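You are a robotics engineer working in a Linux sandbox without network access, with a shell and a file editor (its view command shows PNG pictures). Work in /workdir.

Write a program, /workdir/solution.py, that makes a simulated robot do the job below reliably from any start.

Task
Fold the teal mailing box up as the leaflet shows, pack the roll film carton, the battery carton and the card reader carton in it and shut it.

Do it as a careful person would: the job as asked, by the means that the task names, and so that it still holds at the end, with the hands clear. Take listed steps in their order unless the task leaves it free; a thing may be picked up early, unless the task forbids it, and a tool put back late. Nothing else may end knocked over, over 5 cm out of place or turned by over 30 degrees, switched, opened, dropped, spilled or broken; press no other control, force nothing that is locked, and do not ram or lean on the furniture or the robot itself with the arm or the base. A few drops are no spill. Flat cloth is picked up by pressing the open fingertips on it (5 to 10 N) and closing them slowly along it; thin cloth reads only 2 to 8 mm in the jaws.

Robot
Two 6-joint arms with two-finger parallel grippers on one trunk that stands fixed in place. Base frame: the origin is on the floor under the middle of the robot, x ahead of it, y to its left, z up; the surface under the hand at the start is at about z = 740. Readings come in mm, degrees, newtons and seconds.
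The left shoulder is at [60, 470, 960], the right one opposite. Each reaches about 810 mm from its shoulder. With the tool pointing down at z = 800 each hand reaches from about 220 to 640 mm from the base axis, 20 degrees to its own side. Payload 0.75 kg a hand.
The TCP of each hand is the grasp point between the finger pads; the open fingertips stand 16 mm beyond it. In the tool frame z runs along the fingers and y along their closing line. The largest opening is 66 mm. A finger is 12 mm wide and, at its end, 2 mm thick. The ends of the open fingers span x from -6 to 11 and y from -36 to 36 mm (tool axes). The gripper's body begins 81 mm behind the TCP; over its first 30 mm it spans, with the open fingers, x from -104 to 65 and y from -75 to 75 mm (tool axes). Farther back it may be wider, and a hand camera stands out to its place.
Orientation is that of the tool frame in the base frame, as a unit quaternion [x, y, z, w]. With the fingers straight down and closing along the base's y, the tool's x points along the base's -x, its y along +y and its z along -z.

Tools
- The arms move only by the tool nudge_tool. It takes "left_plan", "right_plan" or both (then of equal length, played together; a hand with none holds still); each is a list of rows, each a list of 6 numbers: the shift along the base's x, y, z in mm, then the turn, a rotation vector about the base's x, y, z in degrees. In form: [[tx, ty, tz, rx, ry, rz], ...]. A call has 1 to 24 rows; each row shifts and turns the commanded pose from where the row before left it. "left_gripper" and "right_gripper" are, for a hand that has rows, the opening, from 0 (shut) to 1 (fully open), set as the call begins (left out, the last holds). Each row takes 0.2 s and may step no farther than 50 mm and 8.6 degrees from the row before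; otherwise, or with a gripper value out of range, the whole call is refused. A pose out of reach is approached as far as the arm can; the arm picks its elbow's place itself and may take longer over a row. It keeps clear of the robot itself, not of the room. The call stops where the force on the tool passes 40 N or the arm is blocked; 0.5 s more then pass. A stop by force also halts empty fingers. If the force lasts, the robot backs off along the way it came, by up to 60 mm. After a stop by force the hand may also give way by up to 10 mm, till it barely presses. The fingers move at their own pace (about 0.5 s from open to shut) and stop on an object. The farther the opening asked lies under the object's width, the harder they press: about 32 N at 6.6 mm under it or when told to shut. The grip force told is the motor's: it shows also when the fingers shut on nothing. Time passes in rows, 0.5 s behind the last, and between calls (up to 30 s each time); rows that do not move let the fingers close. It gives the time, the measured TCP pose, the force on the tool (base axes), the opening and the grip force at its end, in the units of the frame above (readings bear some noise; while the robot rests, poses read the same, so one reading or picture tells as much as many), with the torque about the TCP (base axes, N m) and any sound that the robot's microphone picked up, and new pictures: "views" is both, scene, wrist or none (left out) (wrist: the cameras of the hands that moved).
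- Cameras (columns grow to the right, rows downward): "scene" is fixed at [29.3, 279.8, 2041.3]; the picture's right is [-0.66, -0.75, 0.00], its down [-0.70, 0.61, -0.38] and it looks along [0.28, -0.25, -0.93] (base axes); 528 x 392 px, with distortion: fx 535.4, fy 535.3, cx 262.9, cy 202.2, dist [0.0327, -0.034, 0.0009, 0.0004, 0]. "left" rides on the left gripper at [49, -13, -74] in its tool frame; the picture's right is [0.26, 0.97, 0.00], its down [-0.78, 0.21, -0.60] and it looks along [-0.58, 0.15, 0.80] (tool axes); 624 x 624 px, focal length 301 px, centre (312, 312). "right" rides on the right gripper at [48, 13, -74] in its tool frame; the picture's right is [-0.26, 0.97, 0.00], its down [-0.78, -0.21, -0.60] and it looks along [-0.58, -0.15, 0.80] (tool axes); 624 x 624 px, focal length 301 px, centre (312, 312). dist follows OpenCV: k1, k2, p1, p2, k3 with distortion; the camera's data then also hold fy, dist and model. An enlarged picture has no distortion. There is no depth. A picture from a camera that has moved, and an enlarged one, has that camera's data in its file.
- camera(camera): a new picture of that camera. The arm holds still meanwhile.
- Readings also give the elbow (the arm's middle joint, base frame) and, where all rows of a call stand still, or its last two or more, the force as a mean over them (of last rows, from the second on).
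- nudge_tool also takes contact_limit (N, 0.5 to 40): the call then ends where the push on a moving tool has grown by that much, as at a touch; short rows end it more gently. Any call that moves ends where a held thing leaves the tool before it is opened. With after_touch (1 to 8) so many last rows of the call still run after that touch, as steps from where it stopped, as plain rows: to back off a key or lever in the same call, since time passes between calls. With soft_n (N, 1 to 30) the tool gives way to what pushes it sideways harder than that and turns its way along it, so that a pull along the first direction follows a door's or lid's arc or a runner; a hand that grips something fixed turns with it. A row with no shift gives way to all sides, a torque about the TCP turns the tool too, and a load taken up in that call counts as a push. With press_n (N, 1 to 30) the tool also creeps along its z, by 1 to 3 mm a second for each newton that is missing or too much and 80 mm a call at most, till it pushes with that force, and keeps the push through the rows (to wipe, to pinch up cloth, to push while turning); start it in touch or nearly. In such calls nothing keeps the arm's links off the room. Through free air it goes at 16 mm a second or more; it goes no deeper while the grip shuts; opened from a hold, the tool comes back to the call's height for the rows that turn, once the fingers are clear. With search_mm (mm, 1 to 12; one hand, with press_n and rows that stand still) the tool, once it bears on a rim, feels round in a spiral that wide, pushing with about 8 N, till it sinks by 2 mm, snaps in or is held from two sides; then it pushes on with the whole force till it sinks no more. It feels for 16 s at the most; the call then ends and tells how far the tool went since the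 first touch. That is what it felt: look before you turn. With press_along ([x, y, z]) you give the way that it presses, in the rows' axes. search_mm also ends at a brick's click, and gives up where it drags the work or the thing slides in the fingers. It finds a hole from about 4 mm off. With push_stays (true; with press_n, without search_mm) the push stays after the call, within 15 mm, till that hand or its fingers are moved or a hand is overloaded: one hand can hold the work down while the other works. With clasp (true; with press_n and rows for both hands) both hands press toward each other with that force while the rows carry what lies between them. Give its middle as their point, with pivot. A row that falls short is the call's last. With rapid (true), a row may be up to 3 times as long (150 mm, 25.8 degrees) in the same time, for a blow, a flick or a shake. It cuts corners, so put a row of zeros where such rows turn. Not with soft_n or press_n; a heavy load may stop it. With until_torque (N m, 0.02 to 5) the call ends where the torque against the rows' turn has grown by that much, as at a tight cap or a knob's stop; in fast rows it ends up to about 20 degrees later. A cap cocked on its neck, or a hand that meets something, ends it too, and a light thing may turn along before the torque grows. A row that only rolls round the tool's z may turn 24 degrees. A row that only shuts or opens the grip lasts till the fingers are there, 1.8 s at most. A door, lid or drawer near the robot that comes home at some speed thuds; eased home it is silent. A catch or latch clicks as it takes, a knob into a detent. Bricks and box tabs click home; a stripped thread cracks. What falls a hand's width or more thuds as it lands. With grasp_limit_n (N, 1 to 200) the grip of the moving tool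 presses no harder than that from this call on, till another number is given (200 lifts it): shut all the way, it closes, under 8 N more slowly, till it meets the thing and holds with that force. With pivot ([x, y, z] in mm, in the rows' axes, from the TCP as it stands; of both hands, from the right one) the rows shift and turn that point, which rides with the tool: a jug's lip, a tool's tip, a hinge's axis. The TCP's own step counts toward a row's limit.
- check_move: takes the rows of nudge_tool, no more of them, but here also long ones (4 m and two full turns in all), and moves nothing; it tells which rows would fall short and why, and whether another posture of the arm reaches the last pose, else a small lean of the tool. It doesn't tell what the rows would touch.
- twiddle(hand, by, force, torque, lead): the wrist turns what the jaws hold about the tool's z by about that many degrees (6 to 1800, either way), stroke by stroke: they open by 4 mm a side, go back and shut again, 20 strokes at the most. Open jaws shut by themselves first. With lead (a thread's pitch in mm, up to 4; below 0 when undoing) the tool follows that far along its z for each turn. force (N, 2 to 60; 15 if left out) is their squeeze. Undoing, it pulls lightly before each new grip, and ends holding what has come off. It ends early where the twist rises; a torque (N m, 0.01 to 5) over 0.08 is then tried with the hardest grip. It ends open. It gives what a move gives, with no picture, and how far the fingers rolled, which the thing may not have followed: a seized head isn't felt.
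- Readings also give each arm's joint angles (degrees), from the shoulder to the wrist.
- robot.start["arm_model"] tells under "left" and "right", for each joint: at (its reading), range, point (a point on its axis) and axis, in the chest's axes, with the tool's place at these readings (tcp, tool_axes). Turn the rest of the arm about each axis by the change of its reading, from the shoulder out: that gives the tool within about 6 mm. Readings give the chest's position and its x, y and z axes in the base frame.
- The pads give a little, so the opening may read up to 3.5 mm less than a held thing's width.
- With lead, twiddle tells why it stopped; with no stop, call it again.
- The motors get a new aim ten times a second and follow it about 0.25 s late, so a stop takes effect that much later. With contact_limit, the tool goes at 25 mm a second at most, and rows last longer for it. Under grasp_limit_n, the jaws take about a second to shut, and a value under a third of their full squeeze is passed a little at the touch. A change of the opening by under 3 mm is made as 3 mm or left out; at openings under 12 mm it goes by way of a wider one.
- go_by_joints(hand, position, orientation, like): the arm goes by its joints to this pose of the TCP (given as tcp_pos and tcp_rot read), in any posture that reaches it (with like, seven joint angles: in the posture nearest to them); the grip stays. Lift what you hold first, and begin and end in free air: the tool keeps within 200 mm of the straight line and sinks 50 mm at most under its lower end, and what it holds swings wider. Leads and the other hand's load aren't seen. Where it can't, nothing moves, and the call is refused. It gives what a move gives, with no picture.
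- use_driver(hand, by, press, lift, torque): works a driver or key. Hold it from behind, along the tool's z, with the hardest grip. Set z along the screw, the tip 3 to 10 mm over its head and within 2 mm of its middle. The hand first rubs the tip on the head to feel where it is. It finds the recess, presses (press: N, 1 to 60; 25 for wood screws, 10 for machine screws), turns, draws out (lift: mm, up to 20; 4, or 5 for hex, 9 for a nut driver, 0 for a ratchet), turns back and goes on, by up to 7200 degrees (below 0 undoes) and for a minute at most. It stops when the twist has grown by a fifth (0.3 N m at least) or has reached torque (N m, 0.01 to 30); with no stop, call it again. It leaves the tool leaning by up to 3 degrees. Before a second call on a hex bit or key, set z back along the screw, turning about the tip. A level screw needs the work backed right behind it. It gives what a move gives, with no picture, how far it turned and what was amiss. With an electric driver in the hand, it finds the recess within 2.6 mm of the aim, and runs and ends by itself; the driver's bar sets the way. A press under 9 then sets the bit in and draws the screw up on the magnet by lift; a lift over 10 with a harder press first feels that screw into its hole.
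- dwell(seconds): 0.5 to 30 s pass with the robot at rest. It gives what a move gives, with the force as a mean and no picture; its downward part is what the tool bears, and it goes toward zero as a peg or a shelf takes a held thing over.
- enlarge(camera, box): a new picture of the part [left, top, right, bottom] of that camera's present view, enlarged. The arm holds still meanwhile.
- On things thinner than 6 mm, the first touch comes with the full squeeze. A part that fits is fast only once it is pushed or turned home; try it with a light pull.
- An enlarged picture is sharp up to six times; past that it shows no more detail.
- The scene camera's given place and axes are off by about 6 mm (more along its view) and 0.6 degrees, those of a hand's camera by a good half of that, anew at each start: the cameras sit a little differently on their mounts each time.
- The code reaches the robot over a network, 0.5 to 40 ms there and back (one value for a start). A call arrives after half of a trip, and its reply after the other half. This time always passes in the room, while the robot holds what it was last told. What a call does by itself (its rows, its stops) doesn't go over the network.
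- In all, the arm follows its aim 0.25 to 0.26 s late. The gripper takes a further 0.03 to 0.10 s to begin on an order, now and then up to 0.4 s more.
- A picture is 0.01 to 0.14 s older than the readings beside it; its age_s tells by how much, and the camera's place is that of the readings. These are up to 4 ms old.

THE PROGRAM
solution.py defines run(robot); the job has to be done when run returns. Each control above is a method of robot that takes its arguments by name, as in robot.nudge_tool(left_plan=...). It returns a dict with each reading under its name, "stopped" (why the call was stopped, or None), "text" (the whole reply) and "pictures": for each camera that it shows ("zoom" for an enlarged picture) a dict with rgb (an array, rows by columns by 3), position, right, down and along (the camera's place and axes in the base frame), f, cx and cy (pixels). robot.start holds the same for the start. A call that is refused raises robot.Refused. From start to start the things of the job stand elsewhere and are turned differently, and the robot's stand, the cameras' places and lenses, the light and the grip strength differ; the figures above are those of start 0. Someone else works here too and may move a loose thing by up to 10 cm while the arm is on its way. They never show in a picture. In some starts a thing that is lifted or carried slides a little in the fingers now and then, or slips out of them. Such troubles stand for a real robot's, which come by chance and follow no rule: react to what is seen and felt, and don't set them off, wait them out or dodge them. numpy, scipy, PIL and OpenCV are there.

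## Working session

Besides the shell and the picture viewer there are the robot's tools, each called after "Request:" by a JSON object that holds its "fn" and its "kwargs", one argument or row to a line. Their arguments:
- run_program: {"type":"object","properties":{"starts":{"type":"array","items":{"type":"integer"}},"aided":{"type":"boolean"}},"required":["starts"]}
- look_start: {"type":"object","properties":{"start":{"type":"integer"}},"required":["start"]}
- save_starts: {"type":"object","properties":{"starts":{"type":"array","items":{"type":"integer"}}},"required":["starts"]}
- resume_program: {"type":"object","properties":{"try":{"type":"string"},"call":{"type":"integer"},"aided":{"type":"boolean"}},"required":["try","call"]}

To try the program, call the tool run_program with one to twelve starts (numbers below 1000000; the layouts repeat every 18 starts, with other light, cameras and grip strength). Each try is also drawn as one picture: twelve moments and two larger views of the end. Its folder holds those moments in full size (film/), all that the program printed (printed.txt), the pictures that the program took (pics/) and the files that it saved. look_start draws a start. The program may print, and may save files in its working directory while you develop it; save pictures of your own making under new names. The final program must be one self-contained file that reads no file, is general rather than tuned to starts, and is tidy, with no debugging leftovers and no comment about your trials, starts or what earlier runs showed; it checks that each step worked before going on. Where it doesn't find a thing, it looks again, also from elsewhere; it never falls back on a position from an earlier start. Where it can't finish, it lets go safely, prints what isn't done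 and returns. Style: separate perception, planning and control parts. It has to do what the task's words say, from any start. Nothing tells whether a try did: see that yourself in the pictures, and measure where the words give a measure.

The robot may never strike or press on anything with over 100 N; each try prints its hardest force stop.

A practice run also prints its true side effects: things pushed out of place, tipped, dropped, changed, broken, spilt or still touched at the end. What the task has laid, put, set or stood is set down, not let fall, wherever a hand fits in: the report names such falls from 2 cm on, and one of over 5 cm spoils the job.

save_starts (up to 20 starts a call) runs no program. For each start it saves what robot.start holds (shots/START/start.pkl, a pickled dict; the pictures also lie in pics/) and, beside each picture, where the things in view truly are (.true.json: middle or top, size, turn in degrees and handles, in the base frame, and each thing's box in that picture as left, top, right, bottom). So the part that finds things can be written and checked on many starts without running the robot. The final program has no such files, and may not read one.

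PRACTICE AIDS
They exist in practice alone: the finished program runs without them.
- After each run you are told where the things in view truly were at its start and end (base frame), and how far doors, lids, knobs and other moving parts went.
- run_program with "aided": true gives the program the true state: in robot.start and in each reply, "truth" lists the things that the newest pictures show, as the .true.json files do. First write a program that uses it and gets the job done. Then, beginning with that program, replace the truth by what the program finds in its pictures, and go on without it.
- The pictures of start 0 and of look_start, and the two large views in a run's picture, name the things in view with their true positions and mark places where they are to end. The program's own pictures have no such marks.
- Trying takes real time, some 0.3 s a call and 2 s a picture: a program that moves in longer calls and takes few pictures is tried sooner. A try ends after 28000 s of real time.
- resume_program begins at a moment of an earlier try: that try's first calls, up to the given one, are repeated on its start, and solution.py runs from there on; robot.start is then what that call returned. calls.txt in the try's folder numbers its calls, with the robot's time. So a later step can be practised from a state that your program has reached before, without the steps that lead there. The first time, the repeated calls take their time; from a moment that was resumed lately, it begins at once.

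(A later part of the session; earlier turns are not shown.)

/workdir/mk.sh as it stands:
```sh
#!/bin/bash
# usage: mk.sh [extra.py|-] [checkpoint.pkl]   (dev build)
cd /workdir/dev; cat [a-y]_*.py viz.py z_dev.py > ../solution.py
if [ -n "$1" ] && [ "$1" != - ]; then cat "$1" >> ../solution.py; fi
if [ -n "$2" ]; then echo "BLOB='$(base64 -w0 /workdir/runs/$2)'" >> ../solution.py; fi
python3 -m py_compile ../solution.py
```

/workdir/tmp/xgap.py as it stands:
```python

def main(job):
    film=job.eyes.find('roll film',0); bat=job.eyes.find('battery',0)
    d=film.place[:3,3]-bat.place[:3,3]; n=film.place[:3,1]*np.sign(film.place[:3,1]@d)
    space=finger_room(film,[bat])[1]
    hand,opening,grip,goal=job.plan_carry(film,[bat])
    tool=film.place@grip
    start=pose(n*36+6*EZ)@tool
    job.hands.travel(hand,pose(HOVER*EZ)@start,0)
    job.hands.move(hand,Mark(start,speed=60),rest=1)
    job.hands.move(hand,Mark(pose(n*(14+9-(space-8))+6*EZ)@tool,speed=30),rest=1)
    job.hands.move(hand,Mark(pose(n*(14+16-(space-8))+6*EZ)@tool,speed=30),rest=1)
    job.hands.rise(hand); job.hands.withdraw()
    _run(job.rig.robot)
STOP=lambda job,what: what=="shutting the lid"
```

Request:
{"fn": "resume_program", "kwargs": {
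  "try": "077_start57",
  "call": 412,
  "aided": true
}}

```text
start 57: the program ran to its end; ended at 1070 s after 81 calls; force stops 0; side effects: none; picture: runs/078_start57/film.png
truly, at the start (base frame, mm): teal mailing box middle [429.0, -24.0, 741.0], turned 10.0 degrees; roll film carton middle [544.0, -299.0, 762.0], turned 88.0 degrees; teal mailing box inside top [428.0, -22.0, 743.0], turned 10.0 degrees; battery carton middle [459.0, -287.0, 759.0], turned 79.0 degrees; card reader carton middle [374.0, -284.0, 758.0], turned 87.0 degrees; teal mailing box left back ear middle [301.0, 53.0, 741.0], turned to 0.0 degrees (shut 90.0, open 0.0); teal mailing box left side middle [317.0, -43.0, 741.0], turned to -0.0 degrees (shut 90.0, open 0.0); mail order work board middle [459.0, -291.0, 744.0], turned 84.0 degrees; teal mailing box back wall middle [412.0, 73.0, 741.0], turned to -0.0 degrees (shut 90.0, open 0.0); teal mailing box left front ear middle [334.0, -139.0, 741.0], turned to -0.0 degrees (shut 90.0, open 0.0); teal mailing box left lid wing middle [295.0, 150.0, 741.0], turned to 0.0 degrees (shut 90.0, open 0.0); teal mailing box lid middle [396.0, 165.0, 741.0], turned to 0.0 degrees (shut 90.0, open 0.0); teal mailing box front wall middle [445.0, -121.0, 741.0], turned to -0.0 degrees (shut 90.0, open 0.0); white plug middle [550.0, -430.0, 745.0], turned -90.0 degrees; green plug middle [547.0, -464.0, 746.0], turned -90.0 degrees; teal mailing box inner wall middle [456.0, -179.0, 741.0], turned to -0.0 degrees (shut 90.0, open 0.0)
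truly, at the end (base frame, mm): teal mailing box middle [335.0, 38.0, 741.0], turned -5.0 degrees; roll film carton middle [338.0, 78.0, 757.0], turned -7.0 degrees; teal mailing box inside top [335.0, 40.0, 743.0], turned -5.0 degrees; battery carton middle [302.0, 28.0, 754.0], turned 85.0 degrees; card reader carton middle [365.0, 21.0, 753.0], turned -96.0 degrees; teal mailing box lid flap middle [358.0, 286.0, 837.0], turned to 49.2 degrees (shut 90.0, open 0.0); teal mailing box left lid wing middle [270.0, 221.0, 809.0], turned to 90.9 degrees (shut 90.0, open 0.0); teal mailing box lid middle [352.0, 219.0, 789.0], turned to -0.1 degrees (shut 90.0, open 0.0); yellow plug middle [539.0, -501.0, 747.0], turned -90.0 degrees; blue plug middle [550.0, 510.0, 746.0], turned -90.0 degrees; green plug middle [547.0, -464.0, 746.0], turned -90.0 degrees; mail order work board middle [459.0, -290.0, 744.0], turned 84.0 degrees; white plug middle [550.0, -430.0, 745.0], turned -90.0 degrees; red plug middle [550.0, 550.0, 746.0], turned -90.0 degrees; teal mailing box right lid wing middle [433.0, 206.0, 809.0], turned to 90.7 degrees (shut 90.0, open 0.0); teal mailing box back wall middle [344.0, 134.0, 752.0], turned to 23.6 degrees (shut 90.0, open 0.0)
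truly, parts that move: teal mailing box left back ear turns from 90 (shut) to 0 (open) degrees: 0 at the start, -12.1 to 172 on the way, 91.3 at the end; teal mailing box left side turns from 90 (shut) to 0 (open) degrees: -0 at the start, -0 to 141.4 on the way, 88.6 at the end; teal mailing box back wall turns from 90 (shut) to 0 (open) degrees: -0 at the start, -1.6 to 23.8 on the way, 23.6 at the end; teal mailing box left front ear turns from 90 (shut) to 0 (open) degrees: -0 at the start, -12.1 to 145.1 on the way, 89.9 at the end; teal mailing box left lid wing turns from 90 (shut) to 0 (open) degrees: 0 at the start, 0 to 172 on the way, 90.9 at the end; teal mailing box lid turns from 90 (shut) to 0 (open) degrees: 0 at the start, -0.4 to 2.5 on the way, -0.1 at the end; teal mailing box front wall turns from 90 (shut) to 0 (open) degrees: -0 at the start, -0.2 to 90.9 on the way, 89.6 at the end; teal mailing box inner wall turns from 90 (shut) to 0 (open) degrees: -0 at the start, -0.2 to 122 on the way, 98.6 at the end
```

```bash
cd /workdir && cut -c1-150 runs/078_start57/log.txt | sed -E 's/ T [0-9]+ .*//' | head -60; ls runs/078_start57/pics/*.png | sed 's/.*\///' | head -14 | tr '\n' ' '
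```

```text
  #413 carton roll film [ 546.5 -298.7  747.2] 88.8 28.0 c0.90 | T ([544.0, -299.0, 762.0], 88.0, 0)
  #414 carton battery [ 461.6 -288.2  747.2] 79.1 42.0 c0.94 | T ([459.0, -287.0, 759.0], 79.0, 0)
  room 0 49.3
  room 0 49.3
  #416  R[274 -318 23] e[-0 1 4] F[4 1 3] o0.0
  #417  R[222 -322 24] e[1 1 6] F[14 4 -4] o0.0
  #418  R[226 -321 22] e[-2 1 3] F[-13 -5 2] o0.0
== #420 t=964 real=1128 packing the roll film carton 1
  #421 carton card reader [ 375.8 -284.6  747.2] 87.6 38.0 c1.01 | T ([374.0, -284.0, 758.0], 87.0, 0)
  #421 carton battery [ 461.8 -288.1  747.2] 79.1 42.0 c0.94 | T ([459.0, -287.0, 759.0], 79.0, 0)
  #422 carton roll film [ 514.7 -296.   747.2] 82.1 28.0 c0.86 | T ([512.0, -296.0, 762.0], 82.0, 0)
  room 0 18.1
  #424  R[206 -320 93] e[-1 2 3] F[-7 -3 2] o44.4
  #425 carton roll film [ 512.3 -297.   747.2] 82.5 28.0 c0.97 | T ([512.0, -296.0, 762.0], 82.0, 0)
  #426  R[204 -321 58] e[-0 2 4] F[3 1 5] o44.4
  #427 carton roll film [ 512.4 -296.1  747.2] 82.3 28.0 c0.95 | T ([512.0, -296.0, 762.0], 82.0, 0)
  #428 pick R[204 -321 54] e[0 1 4] F[4 0 4] o44.4
  #429 pick R[204 -320 23] e[-0 2 4] F[3 1 5] o44.4
  #430 pick R[204 -320 18] e[-0 2 3] F[2 0 3] o44.4
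  #431 pick R[204 -320 14] e[0 2 4] F[-5 -1 6] o44.1
  #432 pick R[205 -320 13] e[1 2 9] F[-10 -4 10] o43.5
  #433 pick R[203 -320 18] e[-1 2 2] F[6 2 -5] o44.4
  #434 pick R[202 -321 19] e[-2 1 3] F[5 2 -1] o28.8
  #435 pick R[203 -321 44] e[-1 2 3] F[-1 -1 -6] o28.8
  #436 put R[-4 40 93] e[-1 -0 1] F[-4 -9 1] o28.8
  hand fit [-6.  -0.9] -1.3 c0.48
  hand fit [ 0.9 -1. ] -1.7 c0.91
  hand fit [ 4.2 -1.1] -0.4 c0.42
  in hand [-0.9  0.   0. ] 2
  #438 put R[-4 42 23] e[-1 1 4] F[2 4 3] o28.8
  #439 put R[-5 41 15] e[-1 -0 0] F[1 5 5] o28.5
  #440 put R[-4 41 15] e[-1 0 0] F[-1 -4 -0] o36.6
  #441 put R[-2 43 96] e[0 2 3] F[-1 -2 -5] o36.6
  #442 carton roll film [338.5  77.7 742.2] 173.2 28.0 c0.97 | T ([338.0, 78.0, 757.0], -7.0, 0)
  #444 fit 0.86 as 0.03 box [336.5  38.7] -5.0 front=90 top=86 inner=94 back=22 flap=50 sideL=87 wingL=90 earFL=90 earBL=94 sideR=90 wingR=91 earFR=90
== #444 t=999 real=1174 packing the battery carton 1
  #445 carton card reader [ 375.9 -284.6  747.2] 87.6 38.0 c1.01 | T ([374.0, -284.0, 758.0], 87.0, 0)
  #446 carton battery [ 461.7 -288.2  747.2] 79.2 42.0 c0.94 | T ([459.0, -287.0, 759.0], 79.0, 0)
  room 0 45.0
  #448  R[153 -309 95] e[-0 2 3] F[-6 -4 2] o65.7
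  #449 carton battery [ 460.4 -287.4  747.2] 79.7 42.0 c1.02 | T ([459.0, -287.0, 759.0], 79.0, 0)
  #450  R[152 -309 60] e[0 1 4] F[3 1 4] o65.7
  #451 carton battery [ 460.4 -287.3  747.2] 79.6 42.0 c1.03 | T ([459.0, -287.0, 759.0], 79.0, 0)
  #452 pick R[152 -309 56] e[0 2 4] F[3 1 4] o65.7
  #453 pick R[152 -308 22] e[0 2 4] F[4 1 3] o65.7
  #454 pick R[151 -309 16] e[-1 2 3] F[0 -1 3] o65.7
  #455 pick R[152 -308 12] e[-0 2 4] F[1 -0 6] o65.4
  #456 pick R[153 -308 12] e[0 2 9] F[-11 -7 13] o64.8
  #457 pick R[153 -308 19] e[1 2 4] F[9 3 -6] o65.7
  #458 pick R[152 -308 20] e[-1 2 5] F[5 3 0] o42.0
  #459 pick R[151 -308 43] e[-1 2 3] F[-1 -0 -6] o42.0
  #460 put R[-32 -9 92] e[-2 -1 -1] F[-2 -4 1] o41.4
  hand fit [-6.7 -0.5] 0.1 c0.44
  hand fit [ 0.3 -0.5] 1.0 c0.98
  hand fit [ 7.  -0.5] -0.8 c0.39
  in hand [-0.3  0.   0. ] 4
  #462 put R[-32 -7 23] e[-1 2 3] F[2 4 3] o41.4
  #463 put R[-33 -8 18] e[-2 1 3] F[-2 -5 6] o41.4
  #464 put R[-32 -7 18] e[-1 1 3] F[-2 -6 -1] o51.3
  #465 put R[-31 -7 95] e[0 1 2] F[-1 -2 -6] o51.3
466_zoom.png 467_zoom.png 468_zoom.png 475_zoom.png 476_zoom.png 479_right.png 481_right.png 492_right.png 497_right.png 499_zoom.png 500_zoom.png 501_zoom.png 504_right.png 506_right.png 
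```

```bash
cd /workdir && sed -i 's/(space-8)/(space+3)/g' tmp/xgap.py && sed -i 's/what=="shutting the lid"/what=="packing the card reader carton"/' tmp/xgap.py && ./mk.sh /workdir/tmp/xgap.py 077_start57/ck/412.pkl && echo ok
```

```text
ok
```

Request:
{"fn": "resume_program", "kwargs": {
  "try": "077_start57",
  "call": 412,
  "aided": true
}}

```text
start 57: the program ran to its end; ended at 1037 s after 59 calls; force stops 0; side effects: none; picture: runs/079_start57/film.png
truly, at the start (base frame, mm): teal mailing box middle [429.0, -24.0, 741.0], turned 10.0 degrees; roll film carton middle [544.0, -299.0, 762.0], turned 88.0 degrees; teal mailing box inside top [428.0, -22.0, 743.0], turned 10.0 degrees; battery carton middle [459.0, -287.0, 759.0], turned 79.0 degrees; card reader carton middle [374.0, -284.0, 758.0], turned 87.0 degrees; teal mailing box left back ear middle [301.0, 53.0, 741.0], turned to 0.0 degrees (shut 90.0, open 0.0); teal mailing box left side middle [317.0, -43.0, 741.0], turned to -0.0 degrees (shut 90.0, open 0.0); mail order work board middle [459.0, -291.0, 744.0], turned 84.0 degrees; teal mailing box back wall middle [412.0, 73.0, 741.0], turned to -0.0 degrees (shut 90.0, open 0.0); teal mailing box left front ear middle [334.0, -139.0, 741.0], turned to -0.0 degrees (shut 90.0, open 0.0); teal mailing box left lid wing middle [295.0, 150.0, 741.0], turned to 0.0 degrees (shut 90.0, open 0.0); teal mailing box lid middle [396.0, 165.0, 741.0], turned to 0.0 degrees (shut 90.0, open 0.0); teal mailing box front wall middle [445.0, -121.0, 741.0], turned to -0.0 degrees (shut 90.0, open 0.0); white plug middle [550.0, -430.0, 745.0], turned -90.0 degrees; green plug middle [547.0, -464.0, 746.0], turned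 -90.0 degrees; teal mailing box inner wall middle [456.0, -179.0, 741.0], turned to -0.0 degrees (shut 90.0, open 0.0)
truly, at the end (base frame, mm): teal mailing box middle [337.0, 37.0, 741.0], turned -5.0 degrees; roll film carton middle [341.0, 83.0, 757.0], turned 174.0 degrees; teal mailing box inside top [337.0, 39.0, 743.0], turned -5.0 degrees; battery carton middle [306.0, 26.0, 754.0], turned 85.0 degrees; card reader carton middle [374.0, -284.0, 758.0], turned 87.0 degrees; teal mailing box lid flap middle [359.0, 286.0, 835.0], turned to 49.2 degrees (shut 90.0, open 0.0); teal mailing box left lid wing middle [271.0, 221.0, 808.0], turned to 90.9 degrees (shut 90.0, open 0.0); teal mailing box lid middle [353.0, 218.0, 788.0], turned to -0.4 degrees (shut 90.0, open 0.0); yellow plug middle [539.0, -501.0, 747.0], turned -90.0 degrees; green plug middle [547.0, -464.0, 746.0], turned -90.0 degrees; blue plug middle [550.0, 510.0, 746.0], turned -90.0 degrees; mail order work board middle [459.0, -290.0, 744.0], turned 84.0 degrees; white plug middle [550.0, -430.0, 745.0], turned -90.0 degrees; red plug middle [550.0, 550.0, 746.0], turned -90.0 degrees; teal mailing box right lid wing middle [434.0, 206.0, 808.0], turned to 90.7 degrees (shut 90.0, open 0.0); teal mailing box back wall middle [345.0, 133.0, 752.0], turned to 23.3 degrees (shut 90.0, open 0.0)
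truly, parts that move: teal mailing box left back ear turns from 90 (shut) to 0 (open) degrees: 0 at the start, 0 to 91.3 on the way, 91.3 at the end; teal mailing box left side turns from 90 (shut) to 0 (open) degrees: -0 at the start, -0 to 88.6 on the way, 88.6 at the end; teal mailing box back wall turns from 90 (shut) to 0 (open) degrees: -0 at the start, -0 to 23.6 on the way, 23.3 at the end; teal mailing box left front ear turns from 90 (shut) to 0 (open) degrees: -0 at the start, -0 to -0 on the way, -0 at the end; teal mailing box left lid wing turns from 90 (shut) to 0 (open) degrees: 0 at the start, 0 to 90.9 on the way, 90.9 at the end; teal mailing box lid turns from 90 (shut) to 0 (open) degrees: 0 at the start, -0.4 to 0 on the way, -0.4 at the end; teal mailing box front wall turns from 90 (shut) to 0 (open) degrees: -0 at the start, -0 to 89.6 on the way, 89.6 at the end; teal mailing box inner wall turns from 90 (shut) to 0 (open) degrees: -0 at the start, -0 to 98.6 on the way, 98.6 at the end
```

```bash
cd /workdir && cut -c1-150 runs/079_start57/log.txt | sed -E 's/ T [0-9]+ .*//' | grep -v "hand fit" | head -60
```

```text
  #413 carton roll film [ 546.5 -298.6  747.2] 88.7 28.0 c0.90 | T ([544.0, -299.0, 762.0], 88.0, 0)
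  #414 carton battery [ 461.6 -288.2  747.2] 79.2 42.0 c0.94 | T ([459.0, -287.0, 759.0], 79.0, 0)
  room 0 49.4
  room 0 49.4
  #416  R[274 -318 23] e[-1 2 5] F[4 1 3] o0.0
  #417  R[211 -322 23] e[1 1 5] F[13 4 -4] o0.0
  #418  R[215 -322 21] e[-1 1 3] F[-13 -5 2] o0.0
== #420 t=964 real=25 packing the roll film carton 1
  #421 carton battery [ 463.6 -288.6  747.2] 79.1 42.0 c0.96 | T ([459.0, -287.0, 759.0], 79.0, 0)
  #421 carton card reader [ 375.8 -284.6  747.2] 87.7 38.0 c1.01 | T ([374.0, -284.0, 758.0], 87.0, 0)
  #422 carton roll film [ 503.8 -295.5  747.2] 81.5 28.0 c0.85 | T ([500.0, -295.0, 762.0], 81.0, 0)
  room -16 6.1
  #424  R[194 -329 92] e[-2 1 3] F[-8 -7 2] o35.1
  #425 carton roll film [ 501.3 -294.7  747.2] 82.4 28.0 c0.54 | T ([500.0, -295.0, 762.0], 81.0, 0)
  #426  R[192 -329 57] e[-1 1 4] F[3 1 4] o35.1
  #427 carton roll film [ 501.3 -294.6  747.2] 81.8 28.0 c0.69 | T ([500.0, -295.0, 762.0], 81.0, 0)
  #428 pick R[191 -330 52] e[-2 0 3] F[-9 -5 2] o35.1
  #429 pick R[195 -329 30] e[2 1 11] F[-2 -1 12] o34.5
  #430 pick R[198 -329 27] e[5 1 12] F[-3 -2 11] o34.8
  #431 pick R[199 -329 25] e[6 1 16] F[-5 -4 15] o34.5
  #432 pick R[193 -330 32] e[0 -0 4] F[9 5 -5] o35.1
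  #433 pick R[192 -330 33] e[-1 0 5] F[8 5 -0] o27.3
  #434 pick R[191 -330 54] e[-1 -0 1] F[0 -0 -6] o27.3
  #435 put R[11 39 92] e[-1 -2 -2] F[-4 -16 -0] o27.3
  in hand [0. 0. 0.] 6
  #437 put R[11 45 28] e[-1 4 7] F[-2 -10 5] o27.3
  #438 settle R[11 45 28] e[-1 4 7] F[3 17 8] o27.3
  #439 settle R[11 44 28] e[-1 3 7] F[1 11 8] o27.3
  #440 settle R[12 43 28] e[0 2 7] F[1 18 9] o27.3
  #441 put R[13 43 28] e[1 2 12] F[-2 7 14] o27.3
  #442 !! right hand out of reach, approached as far as the arm can: row 1 (row 1: the arm can't take that pose from this posture; short by 0.0 mm and
  #442 put R[14 42 28] e[2 2 12] F[-0 -5 -1] o37.5
  #443 put R[13 42 28] e[2 2 12] F[-1 -4 0] o37.5
  #444 put R[11 43 97] e[-1 3 3] F[-0 -3 -5] o37.5
  #445 carton roll film [340.8  82.8 742.2] 174.6 28.0 c0.48 | T ([341.0, 82.0, 757.0], 174.0, 0)
  #448 fit 0.84 as 0.03 box [337.9  37.3] -4.9 front=91 top=86 inner=94 back=21 flap=50 sideL=87 wingL=90 earFL=90 earBL=94 sideR=90 wingR=91 earFR=90
== #448 t=1004 real=92 packing the battery carton 1
  #449 carton card reader [ 375.8 -284.6  747.2] 87.7 38.0 c1.01 | T ([374.0, -284.0, 758.0], 87.0, 0)
  #450 carton battery [ 457.3 -288.6  747.2] 79.5 42.0 c0.94 | T ([455.0, -288.0, 759.0], 79.0, 0)
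  room 0 40.8
  #452  R[147 -311 92] e[-1 -0 -0] F[-8 -4 1] o66.0
  #453 carton battery [ 456.4 -287.9  747.2] 79.2 42.0 c0.95 | T ([455.0, -288.0, 759.0], 79.0, 0)
  #454  R[147 -309 56] e[0 0 0] F[3 -0 3] o66.0
  #455 carton battery [ 456.  -287.6  747.2] 79.2 42.0 c0.97 | T ([455.0, -288.0, 759.0], 79.0, 0)
  #456 pick R[146 -309 52] e[-0 0 0] F[3 0 4] o66.0
  #457 pick R[146 -309 18] e[-0 0 -0] F[2 0 4] o66.0
  #458 pick R[146 -309 13] e[-0 0 -0] F[3 1 3] o66.0
  #459 pick R[146 -309 12] e[0 1 4] F[-2 -1 12] o65.4
  #460 pick R[145 -309 15] e[-1 0 0] F[10 3 -4] o66.0
  #461 pick R[144 -310 16] e[-2 0 1] F[8 4 0] o42.3
  #462 pick R[146 -308 39] e[-0 1 -0] F[2 1 -7] o42.3
  #463 put R[-32 -13 83] e[-1 -3 -6] F[-6 -12 1] o42.3
  in hand [-0.1  0.   0. ] 1
  #465 put R[-31 -10 16] e[-0 -0 0] F[1 2 2] o42.3
  #466 put R[-31 -10 11] e[-1 0 0] F[3 4 11] o42.0
  #467 put R[-31 -10 11] e[-0 1 0] F[-3 -5 -1] o51.0
  #468 put R[-32 -10 89] e[-1 0 -0] F[-1 -1 -5] o51.0
  #469 carton battery [306.2  26.1 742.2] 85.2 42.0 c1.00 | T ([306.0, 26.0, 754.0], 85.0, 0)
  #471 fit 0.84 as 0.03 box [338.   38.1] -4.8 front=90 top=86 inner=94 back=21 flap=50 sideL=87 wingL=90 earFL=90 earBL=94 sideR=90 wingR=91 earFR=90
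== #471 t=1037 real=141 packing the card reader carton 1
```

```bash
cd /workdir && sed -n 1,296p dev/k_job.py
```

```text
# ----------------------------------------------------------------------------------------------------------------------
# The job
# ----------------------------------------------------------------------------------------------------------------------

WORDS = dict(sideL="left side wall", sideR="right side wall", earFL="left front ear", earFR="right front ear",
             earBL="left back ear", earBR="right back ear", wingL="left wing", wingR="right wing", flap="lid flap")


class Job:
    """The steps of the job, and their order. A step is tried once for each of the detours, with the box that far
    (x, y, yaw) from its usual place."""

    DETOURS = ((0, 0, 0), (0, 0, 0), (6, -10, -4), (-5, 8, 4), (0, 0, 0), (0, -15, 0), (8, 5, 3), (0, 0, 0))

    def __init__(self, robot):
        self.rig, self.world = Rig(robot), World()
        self.hands = Hands(self.rig, self.world)
        self.eyes = Eyes(self.rig, self.hands, self.world)
        self.arms = self.rig.arms
        self.tries, self.passed, self.lifted, self.repeat = Counter(), set(), set(), 0

    def steps(self):
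        """Each step: its name, by how much (degrees or mm) it isn't done, where the box has to lie for it
        (x, y, yaw), what does it, and the creases or the carton that this works on."""
        a = self.world.angles

        def fold(name, least, station, action, verb="folding"):
            return f"{verb} the {WORDS[name]}", least - a[name], station, action, (name,)

        def from_flat(name, least, station):
            flat = name not in self.lifted and a[name] < min(least - 10, 55)
            yield f"lifting the {WORDS[name]}", np.inf if flat else 0, station, self.lift_edge, (name,)
            yield fold(name, least, station, self.fold_up)

        if not is_locked(a):
            far, near, front = (395, 155, 7), (315, 172, 0), (320, 110, -10)
            yield from from_flat("sideR", 50, (308, 155, 7))
            yield from from_flat("sideL", 50, far)
            for side, station in (("L", far), ("R", near)):
                yield fold("earF" + side, 64, station, self.fold_ear)
                yield fold("earB" + side, 60, station, self.fold_ear)
                yield fold("side" + side, 65, station, self.stand_side, "standing")
            end = on_inner_wall(*(a[name] for name in FRONT), WIDTHS["inner"])[0]
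            yield "lifting the inner wall", 14 - end[2], near, self.lift_edge, FRONT[::-1]
            yield "creasing the inner wall", 40 - a["top"] - a["inner"], front, self.crease_inner, FRONT
            yield "raising the front wall", 18 - a["front"], front, self.raise_front, FRONT
            yield "locking the inner wall", np.inf, front, self.roll_front, FRONT
        station = 330, 43, 0
        if a["back"] < 12:
            yield from from_flat("wingR", 87, (335, 50, 10))
            yield from from_flat("wingL", 87, (345, 60, -20))
            yield from from_flat("flap", 45, station)
            yield fold("earBR", 87, station, self.fold_ear, "squaring")
            yield fold("earBL", 87, station, self.fold_ear, "squaring")
        yield "raising the back wall", 18 - a["back"], station, self.raise_lid, ("back", "lid")
        for name in CARTONS:
            yield f"packing the {name} carton", 0 if name in self.world.packed else np.inf, station, self.pack, (name,)
        yield "shutting the lid", 0 if is_shut(a) else np.inf, station, self.shut, COVER
        yield "pressing the front wall home", 1, station, self.press_home, ()

    def open_steps(self):
        """The steps that aren't done. One that has been tried may fall a little short, and one that has been left
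        behind is taken up again only if it has come far undone."""
        def leeway(what):
            return 15 if what in self.passed else 3 * min(self.tries[what], 3)

        return [step for step in self.steps() if step[1] > leeway(step[0])]

    def work(self):
        self.eyes.survey()
        while steps := self.open_steps():
            what, _, station, action, things = steps[0]
            self.passed.update(takewhile(lambda name: name != what, (step[0] for step in self.steps())))
            self.passed.discard(what)
            if self.tries[what] >= len(self.DETOURS):
                return
            if not is_tucked(self.world.angles):
                station = np.add(station, self.DETOURS[self.tries[what]])
                self.bring(flat_pose(*station, self.world.box[2, 3]), self.tries[what] > 0)
            self.repeat = self.tries[what]
            self.tries[what] += 1
            self.attempt(what, action, *things)

    def attempt(self, what, action, *things):
        """Does one thing and looks what has come of it."""
        creases = [thing for thing in things if isinstance(thing, str) and thing in CREASES]
        went_through = self.guarded(what, action, *things)
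        if not any(self.guarded("looking at the box", self.eyes.look, *creases) for _ in range(3)):
            raise Trouble("it isn't known how the box stands")
        return went_through

    def guarded(self, what, action, *things):
        """Whether an action goes through. If it doesn't, the hands are freed."""
        try:
            action(*things)
        except (Trouble, self.rig.robot.Refused) as trouble:
            print(f"While {what}: {trouble}")
            with suppress(Trouble):
                self.hands.let_go(*HANDS)
            return False
        return True

    def bring(self, station, exactly):
        """Slides the box to where a step needs it, in shorter goes if that fails."""
        world, share = self.world, 1.0
        for _ in range(10):
            shift = inverse(world.box) @ station
            if max(np.linalg.norm(shift[:2, 3]) / 12, abs(yaw_of(shift)) / 6) < (0.6 if exactly else 1) or share < 0.2:
                return
            goal = blend(world.box, next_stage(world.box, station), share)
            slid = self.attempt("sliding the box", self.tow if is_locked(world.angles) else self.drag, goal)
            share = 1.0 if slid else share / 2

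    def hold(self, hand, stroke, first=True):
        self.hands.reach(hand, stroke)
        if first:
            self.eyes.confirm()
        self.hands.perform(hand, stroke)
        self.hands.press_harder(hand)

    def drag(self, goal):
        """Slides the card over the table under the fingertips of both hands, if both can get at it."""
        world, hands, stages = self.world, self.hands, stages_between(self.world.box, goal)
        room = world.room()
        worth, *strokes = best_pair(*(rated(arm, drags(arm, stages, room), np.eye(4), room)
                                      for arm in self.arms.values()))
        if worth == -np.inf:
            return self.tow(goal)
        strokes = dict(zip(HANDS, strokes))
        for hand, stroke in strokes.items():
            hands.reach(hand, stroke.seen_from(inverse(world.box)))
        self.eyes.confirm()
        for run in ("press", "slide"):
            paths = {hand: self.arms[hand].line(stroke.marks(np.eye(4), run)) for hand, stroke in strokes.items()}
            self.rig.play(paths, rest=1)
        world.box = goal
        hands.settle(*HANDS, within=3.0)
        hands.rise(*HANDS)

    def tow(self, goal):
        """Slides the box over the table by one of its walls."""
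        world, hands, stages = self.world, self.hands, stages_between(self.world.box, goal)
        hand, stroke = hands.team(
            lambda arm: (stroke.seen_from(inverse(world.box)) for stroke in tows(arm, stages, world.angles)))
        hands.reach(hand, stroke)
        self.eyes.confirm()
        hands.perform(hand, stroke, "grip", grasp_limit_n=14)
        hands.perform(hand, stroke, "slide", rest=1)
        hands.perform(hand, stroke, "ease", grasp_limit_n=200)
        world.box = goal

    def held_down(self, strokes, spots):
        """Lets one hand press the card on the table at one of the spots and brings the other to the start of one
        of its strokes. Gives that hand and stroke."""
        hand, stroke, holding = self.hands.team(strokes, self.hands.holding(spots))
        self.hold(other(hand), holding)
        self.hands.reach(hand, stroke)
        return hand, stroke

    def fold_over(self, hand, stroke, **resting):
        """Presses a crease, lets it spring back and lifts both hands off."""
        self.world.creased.update(resting)
        self.hands.perform(hand, stroke, "fold", rest=1)
        self.hands.perform(hand, stroke, "ease")
        self.world.expect(**resting)
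        self.hands.rise(*HANDS)

    def lift_edge(self, name, *others):
        hands = self.hands
        hand, stroke = hands.team(lambda arm: levers(name))
        hands.reach(hand, stroke)
        self.eyes.confirm()
        self.world.creased.update((name, *others))
        hands.perform(hand, stroke, "shove", rest=1)
        self.world.box = pose(hands.lag(hand) * (1, 1, 0)) @ self.world.box
        hands.perform(hand, stroke, "press")
        hands.perform(hand, stroke, "pinch", grasp_limit_n=9)
        hands.perform(hand, stroke, "lift", grasp_limit_n=(15, 18, 12)[self.repeat % 3])
        slipped = self.arms[hand].opening < 10
        hands.perform(hand, stroke, "ease")
        hands.perform(hand, stroke, "back", grasp_limit_n=200)
        if slipped:
            raise Trouble("the edge has slipped out of the fingers")
        self.lifted.add(name)
        self.world.expect(**{name: 18.0})
        hands.rise(hand)

    def fold_up(self, name):
        if name[:4] == "side":
            deepest, rests, spots = 150, 68, [(0, -45), (30 if name == "sideL" else -30, 45), (0, 45)]
        else:
            deepest, rests, spots = *((108, 52) if name == "flap" else (172, 92)), [(0, 40), (0, 20), (0, 0)]
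        hand, stroke = self.held_down(lambda arm: folds(self.world.angles, name, deepest), spots)
        if self.repeat:
            self.lifted.discard(name)
        self.fold_over(hand, stroke, **{name: rests})

    def fold_ear(self, name):
        world, end = self.world, -1 if name[3] == "F" else 1
        spots = [(0, -end * 45), (0, -end * 100), (0, end * 100), (0, end * 150)]
        if is_locked(world.angles):
            spots = list(product((0, -35, 35), (0, -20)))
        hand, stroke = self.held_down(lambda arm: ear_pushes(arm, world.box, world.angles, name), spots)
        self.fold_over(hand, stroke, **{name: 92.0 if is_locked(world.angles) else 72.0})

    def stand_side(self, name):
        world = self.world
        hand, stroke = self.held_down(lambda arm: side_pushes(arm, world.box, world.angles, name),
                                      [(0, 100), (0, -100), (0, 160), (0, -150)])
        self.fold_over(hand, stroke, **{name: 68.0})

    def crease_inner(self, *_):
        hand, stroke = self.held_down(lambda arm: inner_creasings(self.world.angles), [(0, 20), (0, 35), (0, 100)])
        self.hands.perform(hand, stroke, "press")
        self.fold_over(hand, stroke, front=3.0, top=10.0, inner=42.0)

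    def raise_front(self, *_):
        hand, stroke = self.held_down(lambda arm: front_lifts(self.world.angles), [(0, -10), (0, 5), (0, 20), (0, 35)])
        self.hands.perform(hand, stroke)
        self.world.expect(front=27.0)
        self.hands.rise(*HANDS, by=30)

    def roll_front(self, *_):
        """One hand stands the front wall up and tips the inner wall over. The other presses the side walls upright,
        so that their ears get under it. Then the wall is rolled down and pinched. The lower the finger sinks in the
        tipping, the farther the front wall leans in, and the farther the finger has to step back."""
        world, hands, spots = self.world, self.hands, [(0, 30), (-15, 40), (0, 50)]
        hand, stroke, holding, *presses = hands.team(
            lambda arm: rolls(world.angles, 46), hands.holding(spots),
            *(lambda arm, name=name: ear_presses(world.angles, name) for name in ("earBL", "earBR")))
        helper = other(hand)
        self.hold(helper, holding)
        hands.reach(hand, stroke)
        hands.perform(hand, stroke, "tip", rest=1)
        if hands.lag(hand)[2] < -2:
            raise Trouble("the finger has slid over the inner wall")
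        eased = stroke.seen_from(pose(-np.clip(22 - 2 * hands.lag(hand)[2], 0, 10) * EY))
        hands.move(hand, eased.marks(world.box, "tip")[-1], rest=1)
        world.expect(front=85.0, top=8.0, inner=75.0, earFL=105.0, earFR=105.0)
        try:
            self.trap_ears(hand, eased, presses)
            holdings = holds(self.arms[helper], world.box, spots + [(0, 100)])
            self.hold(helper, hands.beside(helper, holdings, stroke, "roll", "pinch"), first=False)
            self.roll_down(hand, stroke)
            hands.rise(helper, by=30)
            self.seat_tabs(hand)
        except Trouble:
            self.unroll(hand, stroke)
            raise
        hands.rise(helper, by=30)
        hands.perform(hand, stroke, "ease")
        world.expect(**LOCKED)
        hands.rise(*HANDS)

    def trap_ears(self, hand, stroke, presses):
        """The other hand stands each side wall upright by its back ear, which takes its front ear under the inner
        wall."""
        hands, helper = self.hands, other(hand)
        hands.rise(helper, by=30)
        for press, side, run in zip(presses, "LR", ("square", "level")):
            hands.reach(helper, press)
            hands.perform(helper, press, "grip", "press")
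            hands.perform(hand, stroke, run, rest=1)
            hands.freeze(hand, -5 * EZ)
            hands.perform(helper, press, "ease")
            self.world.expect(**{"side" + side: 80.0, "earF" + side: 90.0})
            hands.rise(helper, by=30)

    def roll_down(self, hand, stroke):
        for mark, most in zip(stroke.marks(self.world.box, "roll"), (10, 17, 26, 30)):
            self.hands.move(hand, mark, openings={hand: mark.opening}, rest=1)
            if self.hands.lag(hand)[2] > most:
                raise Trouble("an ear is in the inner wall's way")
        self.hands.perform(hand, stroke, "pinch")
        self.world.expect(front=90.0, top=50.0, inner=115.0, sideL=88.0, sideR=88.0)

    def unroll(self, hand, stroke):
        """Lets the inner wall spring open again. The other hand stays if it holds the card down."""
        hands, helper = self.hands, other(hand)
        if hands.height(helper) > 12:
            hands.let_go(helper)
        else:
            hands.lean_on(helper, -19 * EZ)
            hands.press_harder(helper)
        hands.perform(hand, stroke, *["undo"] * (hands.height(hand) < 45), "back", grasp_limit_n=200)
        self.world.expect(front=53.0, top=6.0, inner=54.0, sideL=71.0, sideR=71.0, earFL=76.0, earFR=76.0)

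    def seat_tabs(self, hand):
        """With the double wall lightly pinched by one hand, both press it down till its tabs are in their slots."""
        hands, helper = self.hands, other(hand)
        press = hands.beside(helper, strip_presses())
        hands.lean_on(hand, -4 * EZ, rest=4, openings={hand: 0}, grasp_limit_n=14)
        self.hold(helper, press, first=False)
        hands.press_harder(helper, reading=34)
        for force, squeeze in ((8, 10), (16, 10), (25, 10), (15, 7)):
            hands.lean_on(hand, -force * EZ, rest=3, openings={hand: 0}, grasp_limit_n=squeeze)
```

```bash
cd /workdir && sed -n 1,45p dev/a_geo.py; cat dev/g_eyes.py; grep -n "^# " dev/[a-k]_*.py
```

```text
"""Folds a teal mailing box up from its flat blank, packs three cartons in it and shuts it.

The blank serves as a target to calibrate the arms and the cameras. After that the program repeats one cycle: it
fits a hinged model of the card to a picture, takes the first step of the job that isn't done, slides the box to where
the hands can do that step, and does it. Card springs back, so most creases are bent farther than they are to stay.

Lengths are in mm, angles in degrees and forces in newtons. Poses are 4 x 4 matrices. The box's frame lies under the
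middle of its base, with x toward its right side wall, y toward its lid and z up.
"""

import re
from collections import Counter
from contextlib import suppress
from functools import lru_cache
from itertools import groupby, islice, product, takewhile

import cv2
import numpy as np
from scipy.optimize import least_squares
from scipy.spatial import cKDTree
from scipy.spatial.transform import Rotation

# ----------------------------------------------------------------------------------------------------------------------
# Models: geometry, the arms and the card
# ----------------------------------------------------------------------------------------------------------------------

HANDS = ("left", "right")
EX, EY, EZ = np.eye(3)


class Trouble(Exception):
    """A step could not be done."""


def vec(*values):
    return np.array(values, float)


def unit(v):
    return np.asarray(v, float) / np.linalg.norm(v)


def turn(rotvec):
    """Rotation matrix of a rotation vector in degrees."""
    x, y, z = np.radians(rotvec)
class World:
    """What is known of the box: its pose, its creases' angles, which of them have been bent, and the cartons in it
    (in its frame). `far` tells how far ahead the table is known to be free."""

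    def __init__(self):
        self.box, self.far = flat_pose(0, 0, 0, TABLE_Z), Room.FAR
        self.angles, self.creased, self.packed = dict.fromkeys(CREASES, 0.0), set(), {}

    def expect(self, **angles):
        self.angles.update(angles)
        self.creased.update(angles)

    def corners(self, margin=0.0):
        points = np.concatenate([apply(self.box @ m, np.c_[PANELS[name][3], np.zeros(len(PANELS[name][3]))])
                                 for name, m in panel_poses(self.angles).items()])
        return np.concatenate([points + margin * vec(x, y, 0) for x in (-1, 1) for y in (-1, 1)])

    def room(self):
        return Room(self.box, self.angles, self.far, [carton.seen_from(self.box) for carton in self.packed.values()])


class Eyes:
    """Takes pictures and keeps the knowledge of the world up to date."""

    # The corners of the table within reach on the robot's right, and of that together with the box's place:
    BESIDE, AROUND = (vec(210, -480), vec(690, 80)), (vec(210, -480), vec(690, 260))

    def __init__(self, rig, hands, world):
        self.rig, self.hands, self.world, self.arms = rig, hands, world, rig.arms
        self.scene, self.doubted = Picture(rig.robot.start["pictures"]["scene"]).told_pose, None

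    def scene_view(self, points):
        return self.rig.close_up(self.scene, points), self.scene

    def hand_view(self, hand):
        arm = self.arms[hand]
        return self.rig.picture(hand), arm.model.camera(arm.readings)

    def view_from_above(self, hand, point, height):
        self.hands.withdraw()
        self.hands.travel(hand, overlook(self.arms[hand], point, height), 66)
        return self.hand_view(hand)

    def sight_blank(self, hand):
        """Views the flat blank from many postures of one arm."""
        arm, box = self.arms[hand], self.world.box
        errors, sightings = np.eye(4), []
        for q in survey_postures(arm, box):
            self.rig.play({hand: arm.swing(q)}, {hand: 66}, rest=2, views="wrist")
            guess = arm.model.camera(arm.readings)
            fit = Fit(Picture(self.rig.reply["pictures"][hand]), guess @ errors, box, {},
                      spread_of(camera=(8, 4))).run((40, 30, 16, 8, 4))
            if fit.share() > 0.7:
                errors = inverse(guess) @ fit.state()[0]
                sightings.append((hand, arm.readings, inverse(box) @ fit.state()[0], fit.spread()[:6, :6]))
        self.rig.play({hand: arm.swing(self.hands.parked[hand])})
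        return sightings

    def survey(self):
        """Finds the flat blank and, with it as a target, how the arms and the cameras truly stand."""
        world = self.world
        for hand in HANDS:
            self.rig.jump(hand, self.hands.parked[hand])
        for attempt in range(4):
            view = (self.rig.picture("scene"), self.scene) if attempt < 2 else \
                self.view_from_above(HANDS[attempt % 2], vec(400, 100, TABLE_Z), 300)
            world.box = search_box(*view, [world.angles], TABLE_Z, range(0, 360, 4))[1]
            self.hands.withdraw()
            picture, _ = self.scene_view(world.corners(25))
            spread = spread_of(camera=(6, 0.6), box=(6, 2))
            overview = Fit(picture, self.scene, world.box, {}, spread).run((24, 12, 6, 4))
            if overview.share() < 0.6:
                continue
            camera, world.box, _ = overview.state()
            sightings = [self.sight_blank(hand) for hand in HANDS]
            if min(map(len, sightings)) < 4 or astray(self.scene_view(world.corners(25))[0], *overview.state()) > 0.15:
                continue
            models, box = calibrate(sum(sightings, []), world.box)
            for hand, arm in self.arms.items():
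                arm.model = models[hand]
            guess, world.box = box @ inverse(world.box) @ camera, box
            self.scene = Fit(picture, guess, box, {}, spread_of(camera=(6, 0.6))).run((6, 4)).state()[0]
            world.far = max(world.far, world.corners()[:, 0].max() - 30)
            return
        raise Trouble("the flat blank isn't found")

    def fits(self, doubtful):
        """Fits of the box, each from a wider search or from another place than the one before."""
        world = self.world
        shapes, yaws = [world.angles], yaw_of(world.box) + np.arange(-60, 61, 4)
        if "back" in world.creased:
            shapes += [{**world.angles, **guess, "flap": 53.0} for guess in COVER_GUESSES]
            yaws = yaw_of(world.box) + np.arange(-24, 25, 6)

        def searched(view):
            return search_box(*view, shapes, world.box[2, 3], yaws)[::-1]

        def fitted(view, sureness, box, angles):
            return best_fit(*view, sureness, box, angles, world.creased, doubtful)

        yield fitted(self.scene_view(world.corners(30)), (0.1, 0.01), world.box, world.angles)
        world.box, world.angles = searched((self.rig.picture("scene"), self.scene))
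        yield fitted(self.scene_view(world.corners(30)), (0.1, 0.01), world.box, world.angles)
        for hand in HANDS:
            with suppress(Trouble):
                view = self.view_from_above(hand, world.corners().mean(0) * (1, 1, 0) + TABLE_Z * EZ, 290)
                yield fitted(view, (0.5, 0.15), *searched(view))

    def look(self, *doubtful):
        """Finds how the box stands now; the doubtful creases may stand at any angle."""
        self.hands.withdraw()
        world, best = self.world, (-np.inf, None)
        for fit in self.fits(doubtful):
            best = max(best, (fit.share() - 2 * astray(fit.picture, *fit.state()), fit), key=lambda entry: entry[0])
            if best[0] > 0.45:
                break
        if best[0] < 0.1:
            raise Trouble("the box isn't seen clearly")
        _, box, world.angles = best[1].state()
        world.box = flat_pose(*box[:2, 3], yaw_of(box), world.box[2, 3])

    def confirm(self):
        """Makes sure that the box still lies where it was seen. If the same doubt has just been settled by a look
        with the hands away, it came from the hands in the picture."""
        world, doubted, self.doubted = self.world, self.doubted, None
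        if doubted is not None and np.abs(doubted - world.corners()).max() < 5:
            return
        if astray(*self.scene_view(world.corners(30)), world.box, world.angles) > 0.3:
            self.doubted = world.corners()
            raise Trouble("the box has been moved")

    def table_view(self, low, high, spot=None):
        """The table between two corners as the scene camera sees it, or the right hand from above a spot."""
        table = self.world.box[2, 3]
        if spot is not None:
            return self.view_from_above("right", vec(*spot, table), 240)
        self.hands.withdraw()
        return self.scene_view(block(*zip(low, high), (table, table), 200))

    def glance(self, names):
        """Those of these cartons that the scene camera shows clearly."""
        view = self.table_view(*self.BESIDE)
        cartons = [find_carton(*view, name, *self.BESIDE, self.world.box[2, 3] + BOARD) for name in names]
        return [carton for carton in cartons if carton.clearness > CLEAR]

    def find(self, name, repeat):
        """Finds a carton on the table. If it has been tried before, it may have fallen, even into the box."""
        box, table, fallen = self.world.box, self.world.box[2, 3], repeat > 0
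        region, best, first = self.AROUND if fallen else self.BESIDE, None, max(repeat - 2, 0)
        spots = [None, (400, -300), (540, -200), (380, -80), box[:2, 3]]
        for spot in spots[first:] + spots[:first]:
            try:
                view = self.table_view(*region, spot)
            except Trouble:
                continue
            carton = find_carton(*view, name, *region, table + BOARD, fallen)
            if is_over_base(apply(inverse(box), carton.place[:3, 3])):
                middle = carton.place[:2, 3]
                carton = find_carton(*view, name, middle - 20, middle + 20, table + CARD, fallen)
            if carton.clearness > CLEAR:
                return carton
            if carton.clearness > (best.clearness if best else FAINT):
                best = carton
        if best is None:
            raise Trouble("the carton isn't found")
        return best

    def find_below(self, hand, carton):
        """The carton as the hand's camera sees it near where it is expected."""
        middle, level = carton.place[:2, 3], carton.place[2, 3]
        seen = find_carton(*self.hand_view(hand), carton.name, middle - 45, middle + 45, level,
                           turned_over=carton.size[2] > carton.size[1])
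        if seen.clearness < FAINT:
            raise Trouble("the carton isn't seen under the hand")
        return seen

    def find_in_hand(self, hand, carton, grip):
        """The tool's pose in the frame of the carton that it holds, which may have slid along the fingers."""
        search = CartonSearch(self.hand_view(hand)[0], grip @ self.arms[hand].model.mount, carton.name, np.zeros(3))
        seen = max((search.fit(carton.size, vec(x, 0, 0)) for x in (-10, 0, 10)), key=lambda seen: seen.clearness)
        return pose((-seen.place[0, 3], 0, 0)) @ grip if seen.clearness > CLEAR else grip

dev/a_geo.py:23:# ----------------------------------------------------------------------------------------------------------------------
dev/a_geo.py:24:# Models: geometry, the arms and the card
dev/a_geo.py:25:# ----------------------------------------------------------------------------------------------------------------------
dev/d_see.py:1:# ----------------------------------------------------------------------------------------------------------------------
dev/d_see.py:2:# Perception: fitting the box and the cartons to pictures
dev/d_see.py:3:# ----------------------------------------------------------------------------------------------------------------------
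dev/h_plan.py:1:# ----------------------------------------------------------------------------------------------------------------------
dev/h_plan.py:2:# Planning: strokes for the hands, rated for reach and room, and routes to them
dev/h_plan.py:3:# ----------------------------------------------------------------------------------------------------------------------
dev/i_rig.py:1:# ----------------------------------------------------------------------------------------------------------------------
dev/i_rig.py:2:# Control: the soft arms, the calls to the robot, and the moves of the two hands
dev/i_rig.py:3:# ----------------------------------------------------------------------------------------------------------------------
dev/k_job.py:1:# ----------------------------------------------------------------------------------------------------------------------
dev/k_job.py:2:# The job
dev/k_job.py:3:# ----------------------------------------------------------------------------------------------------------------------
```

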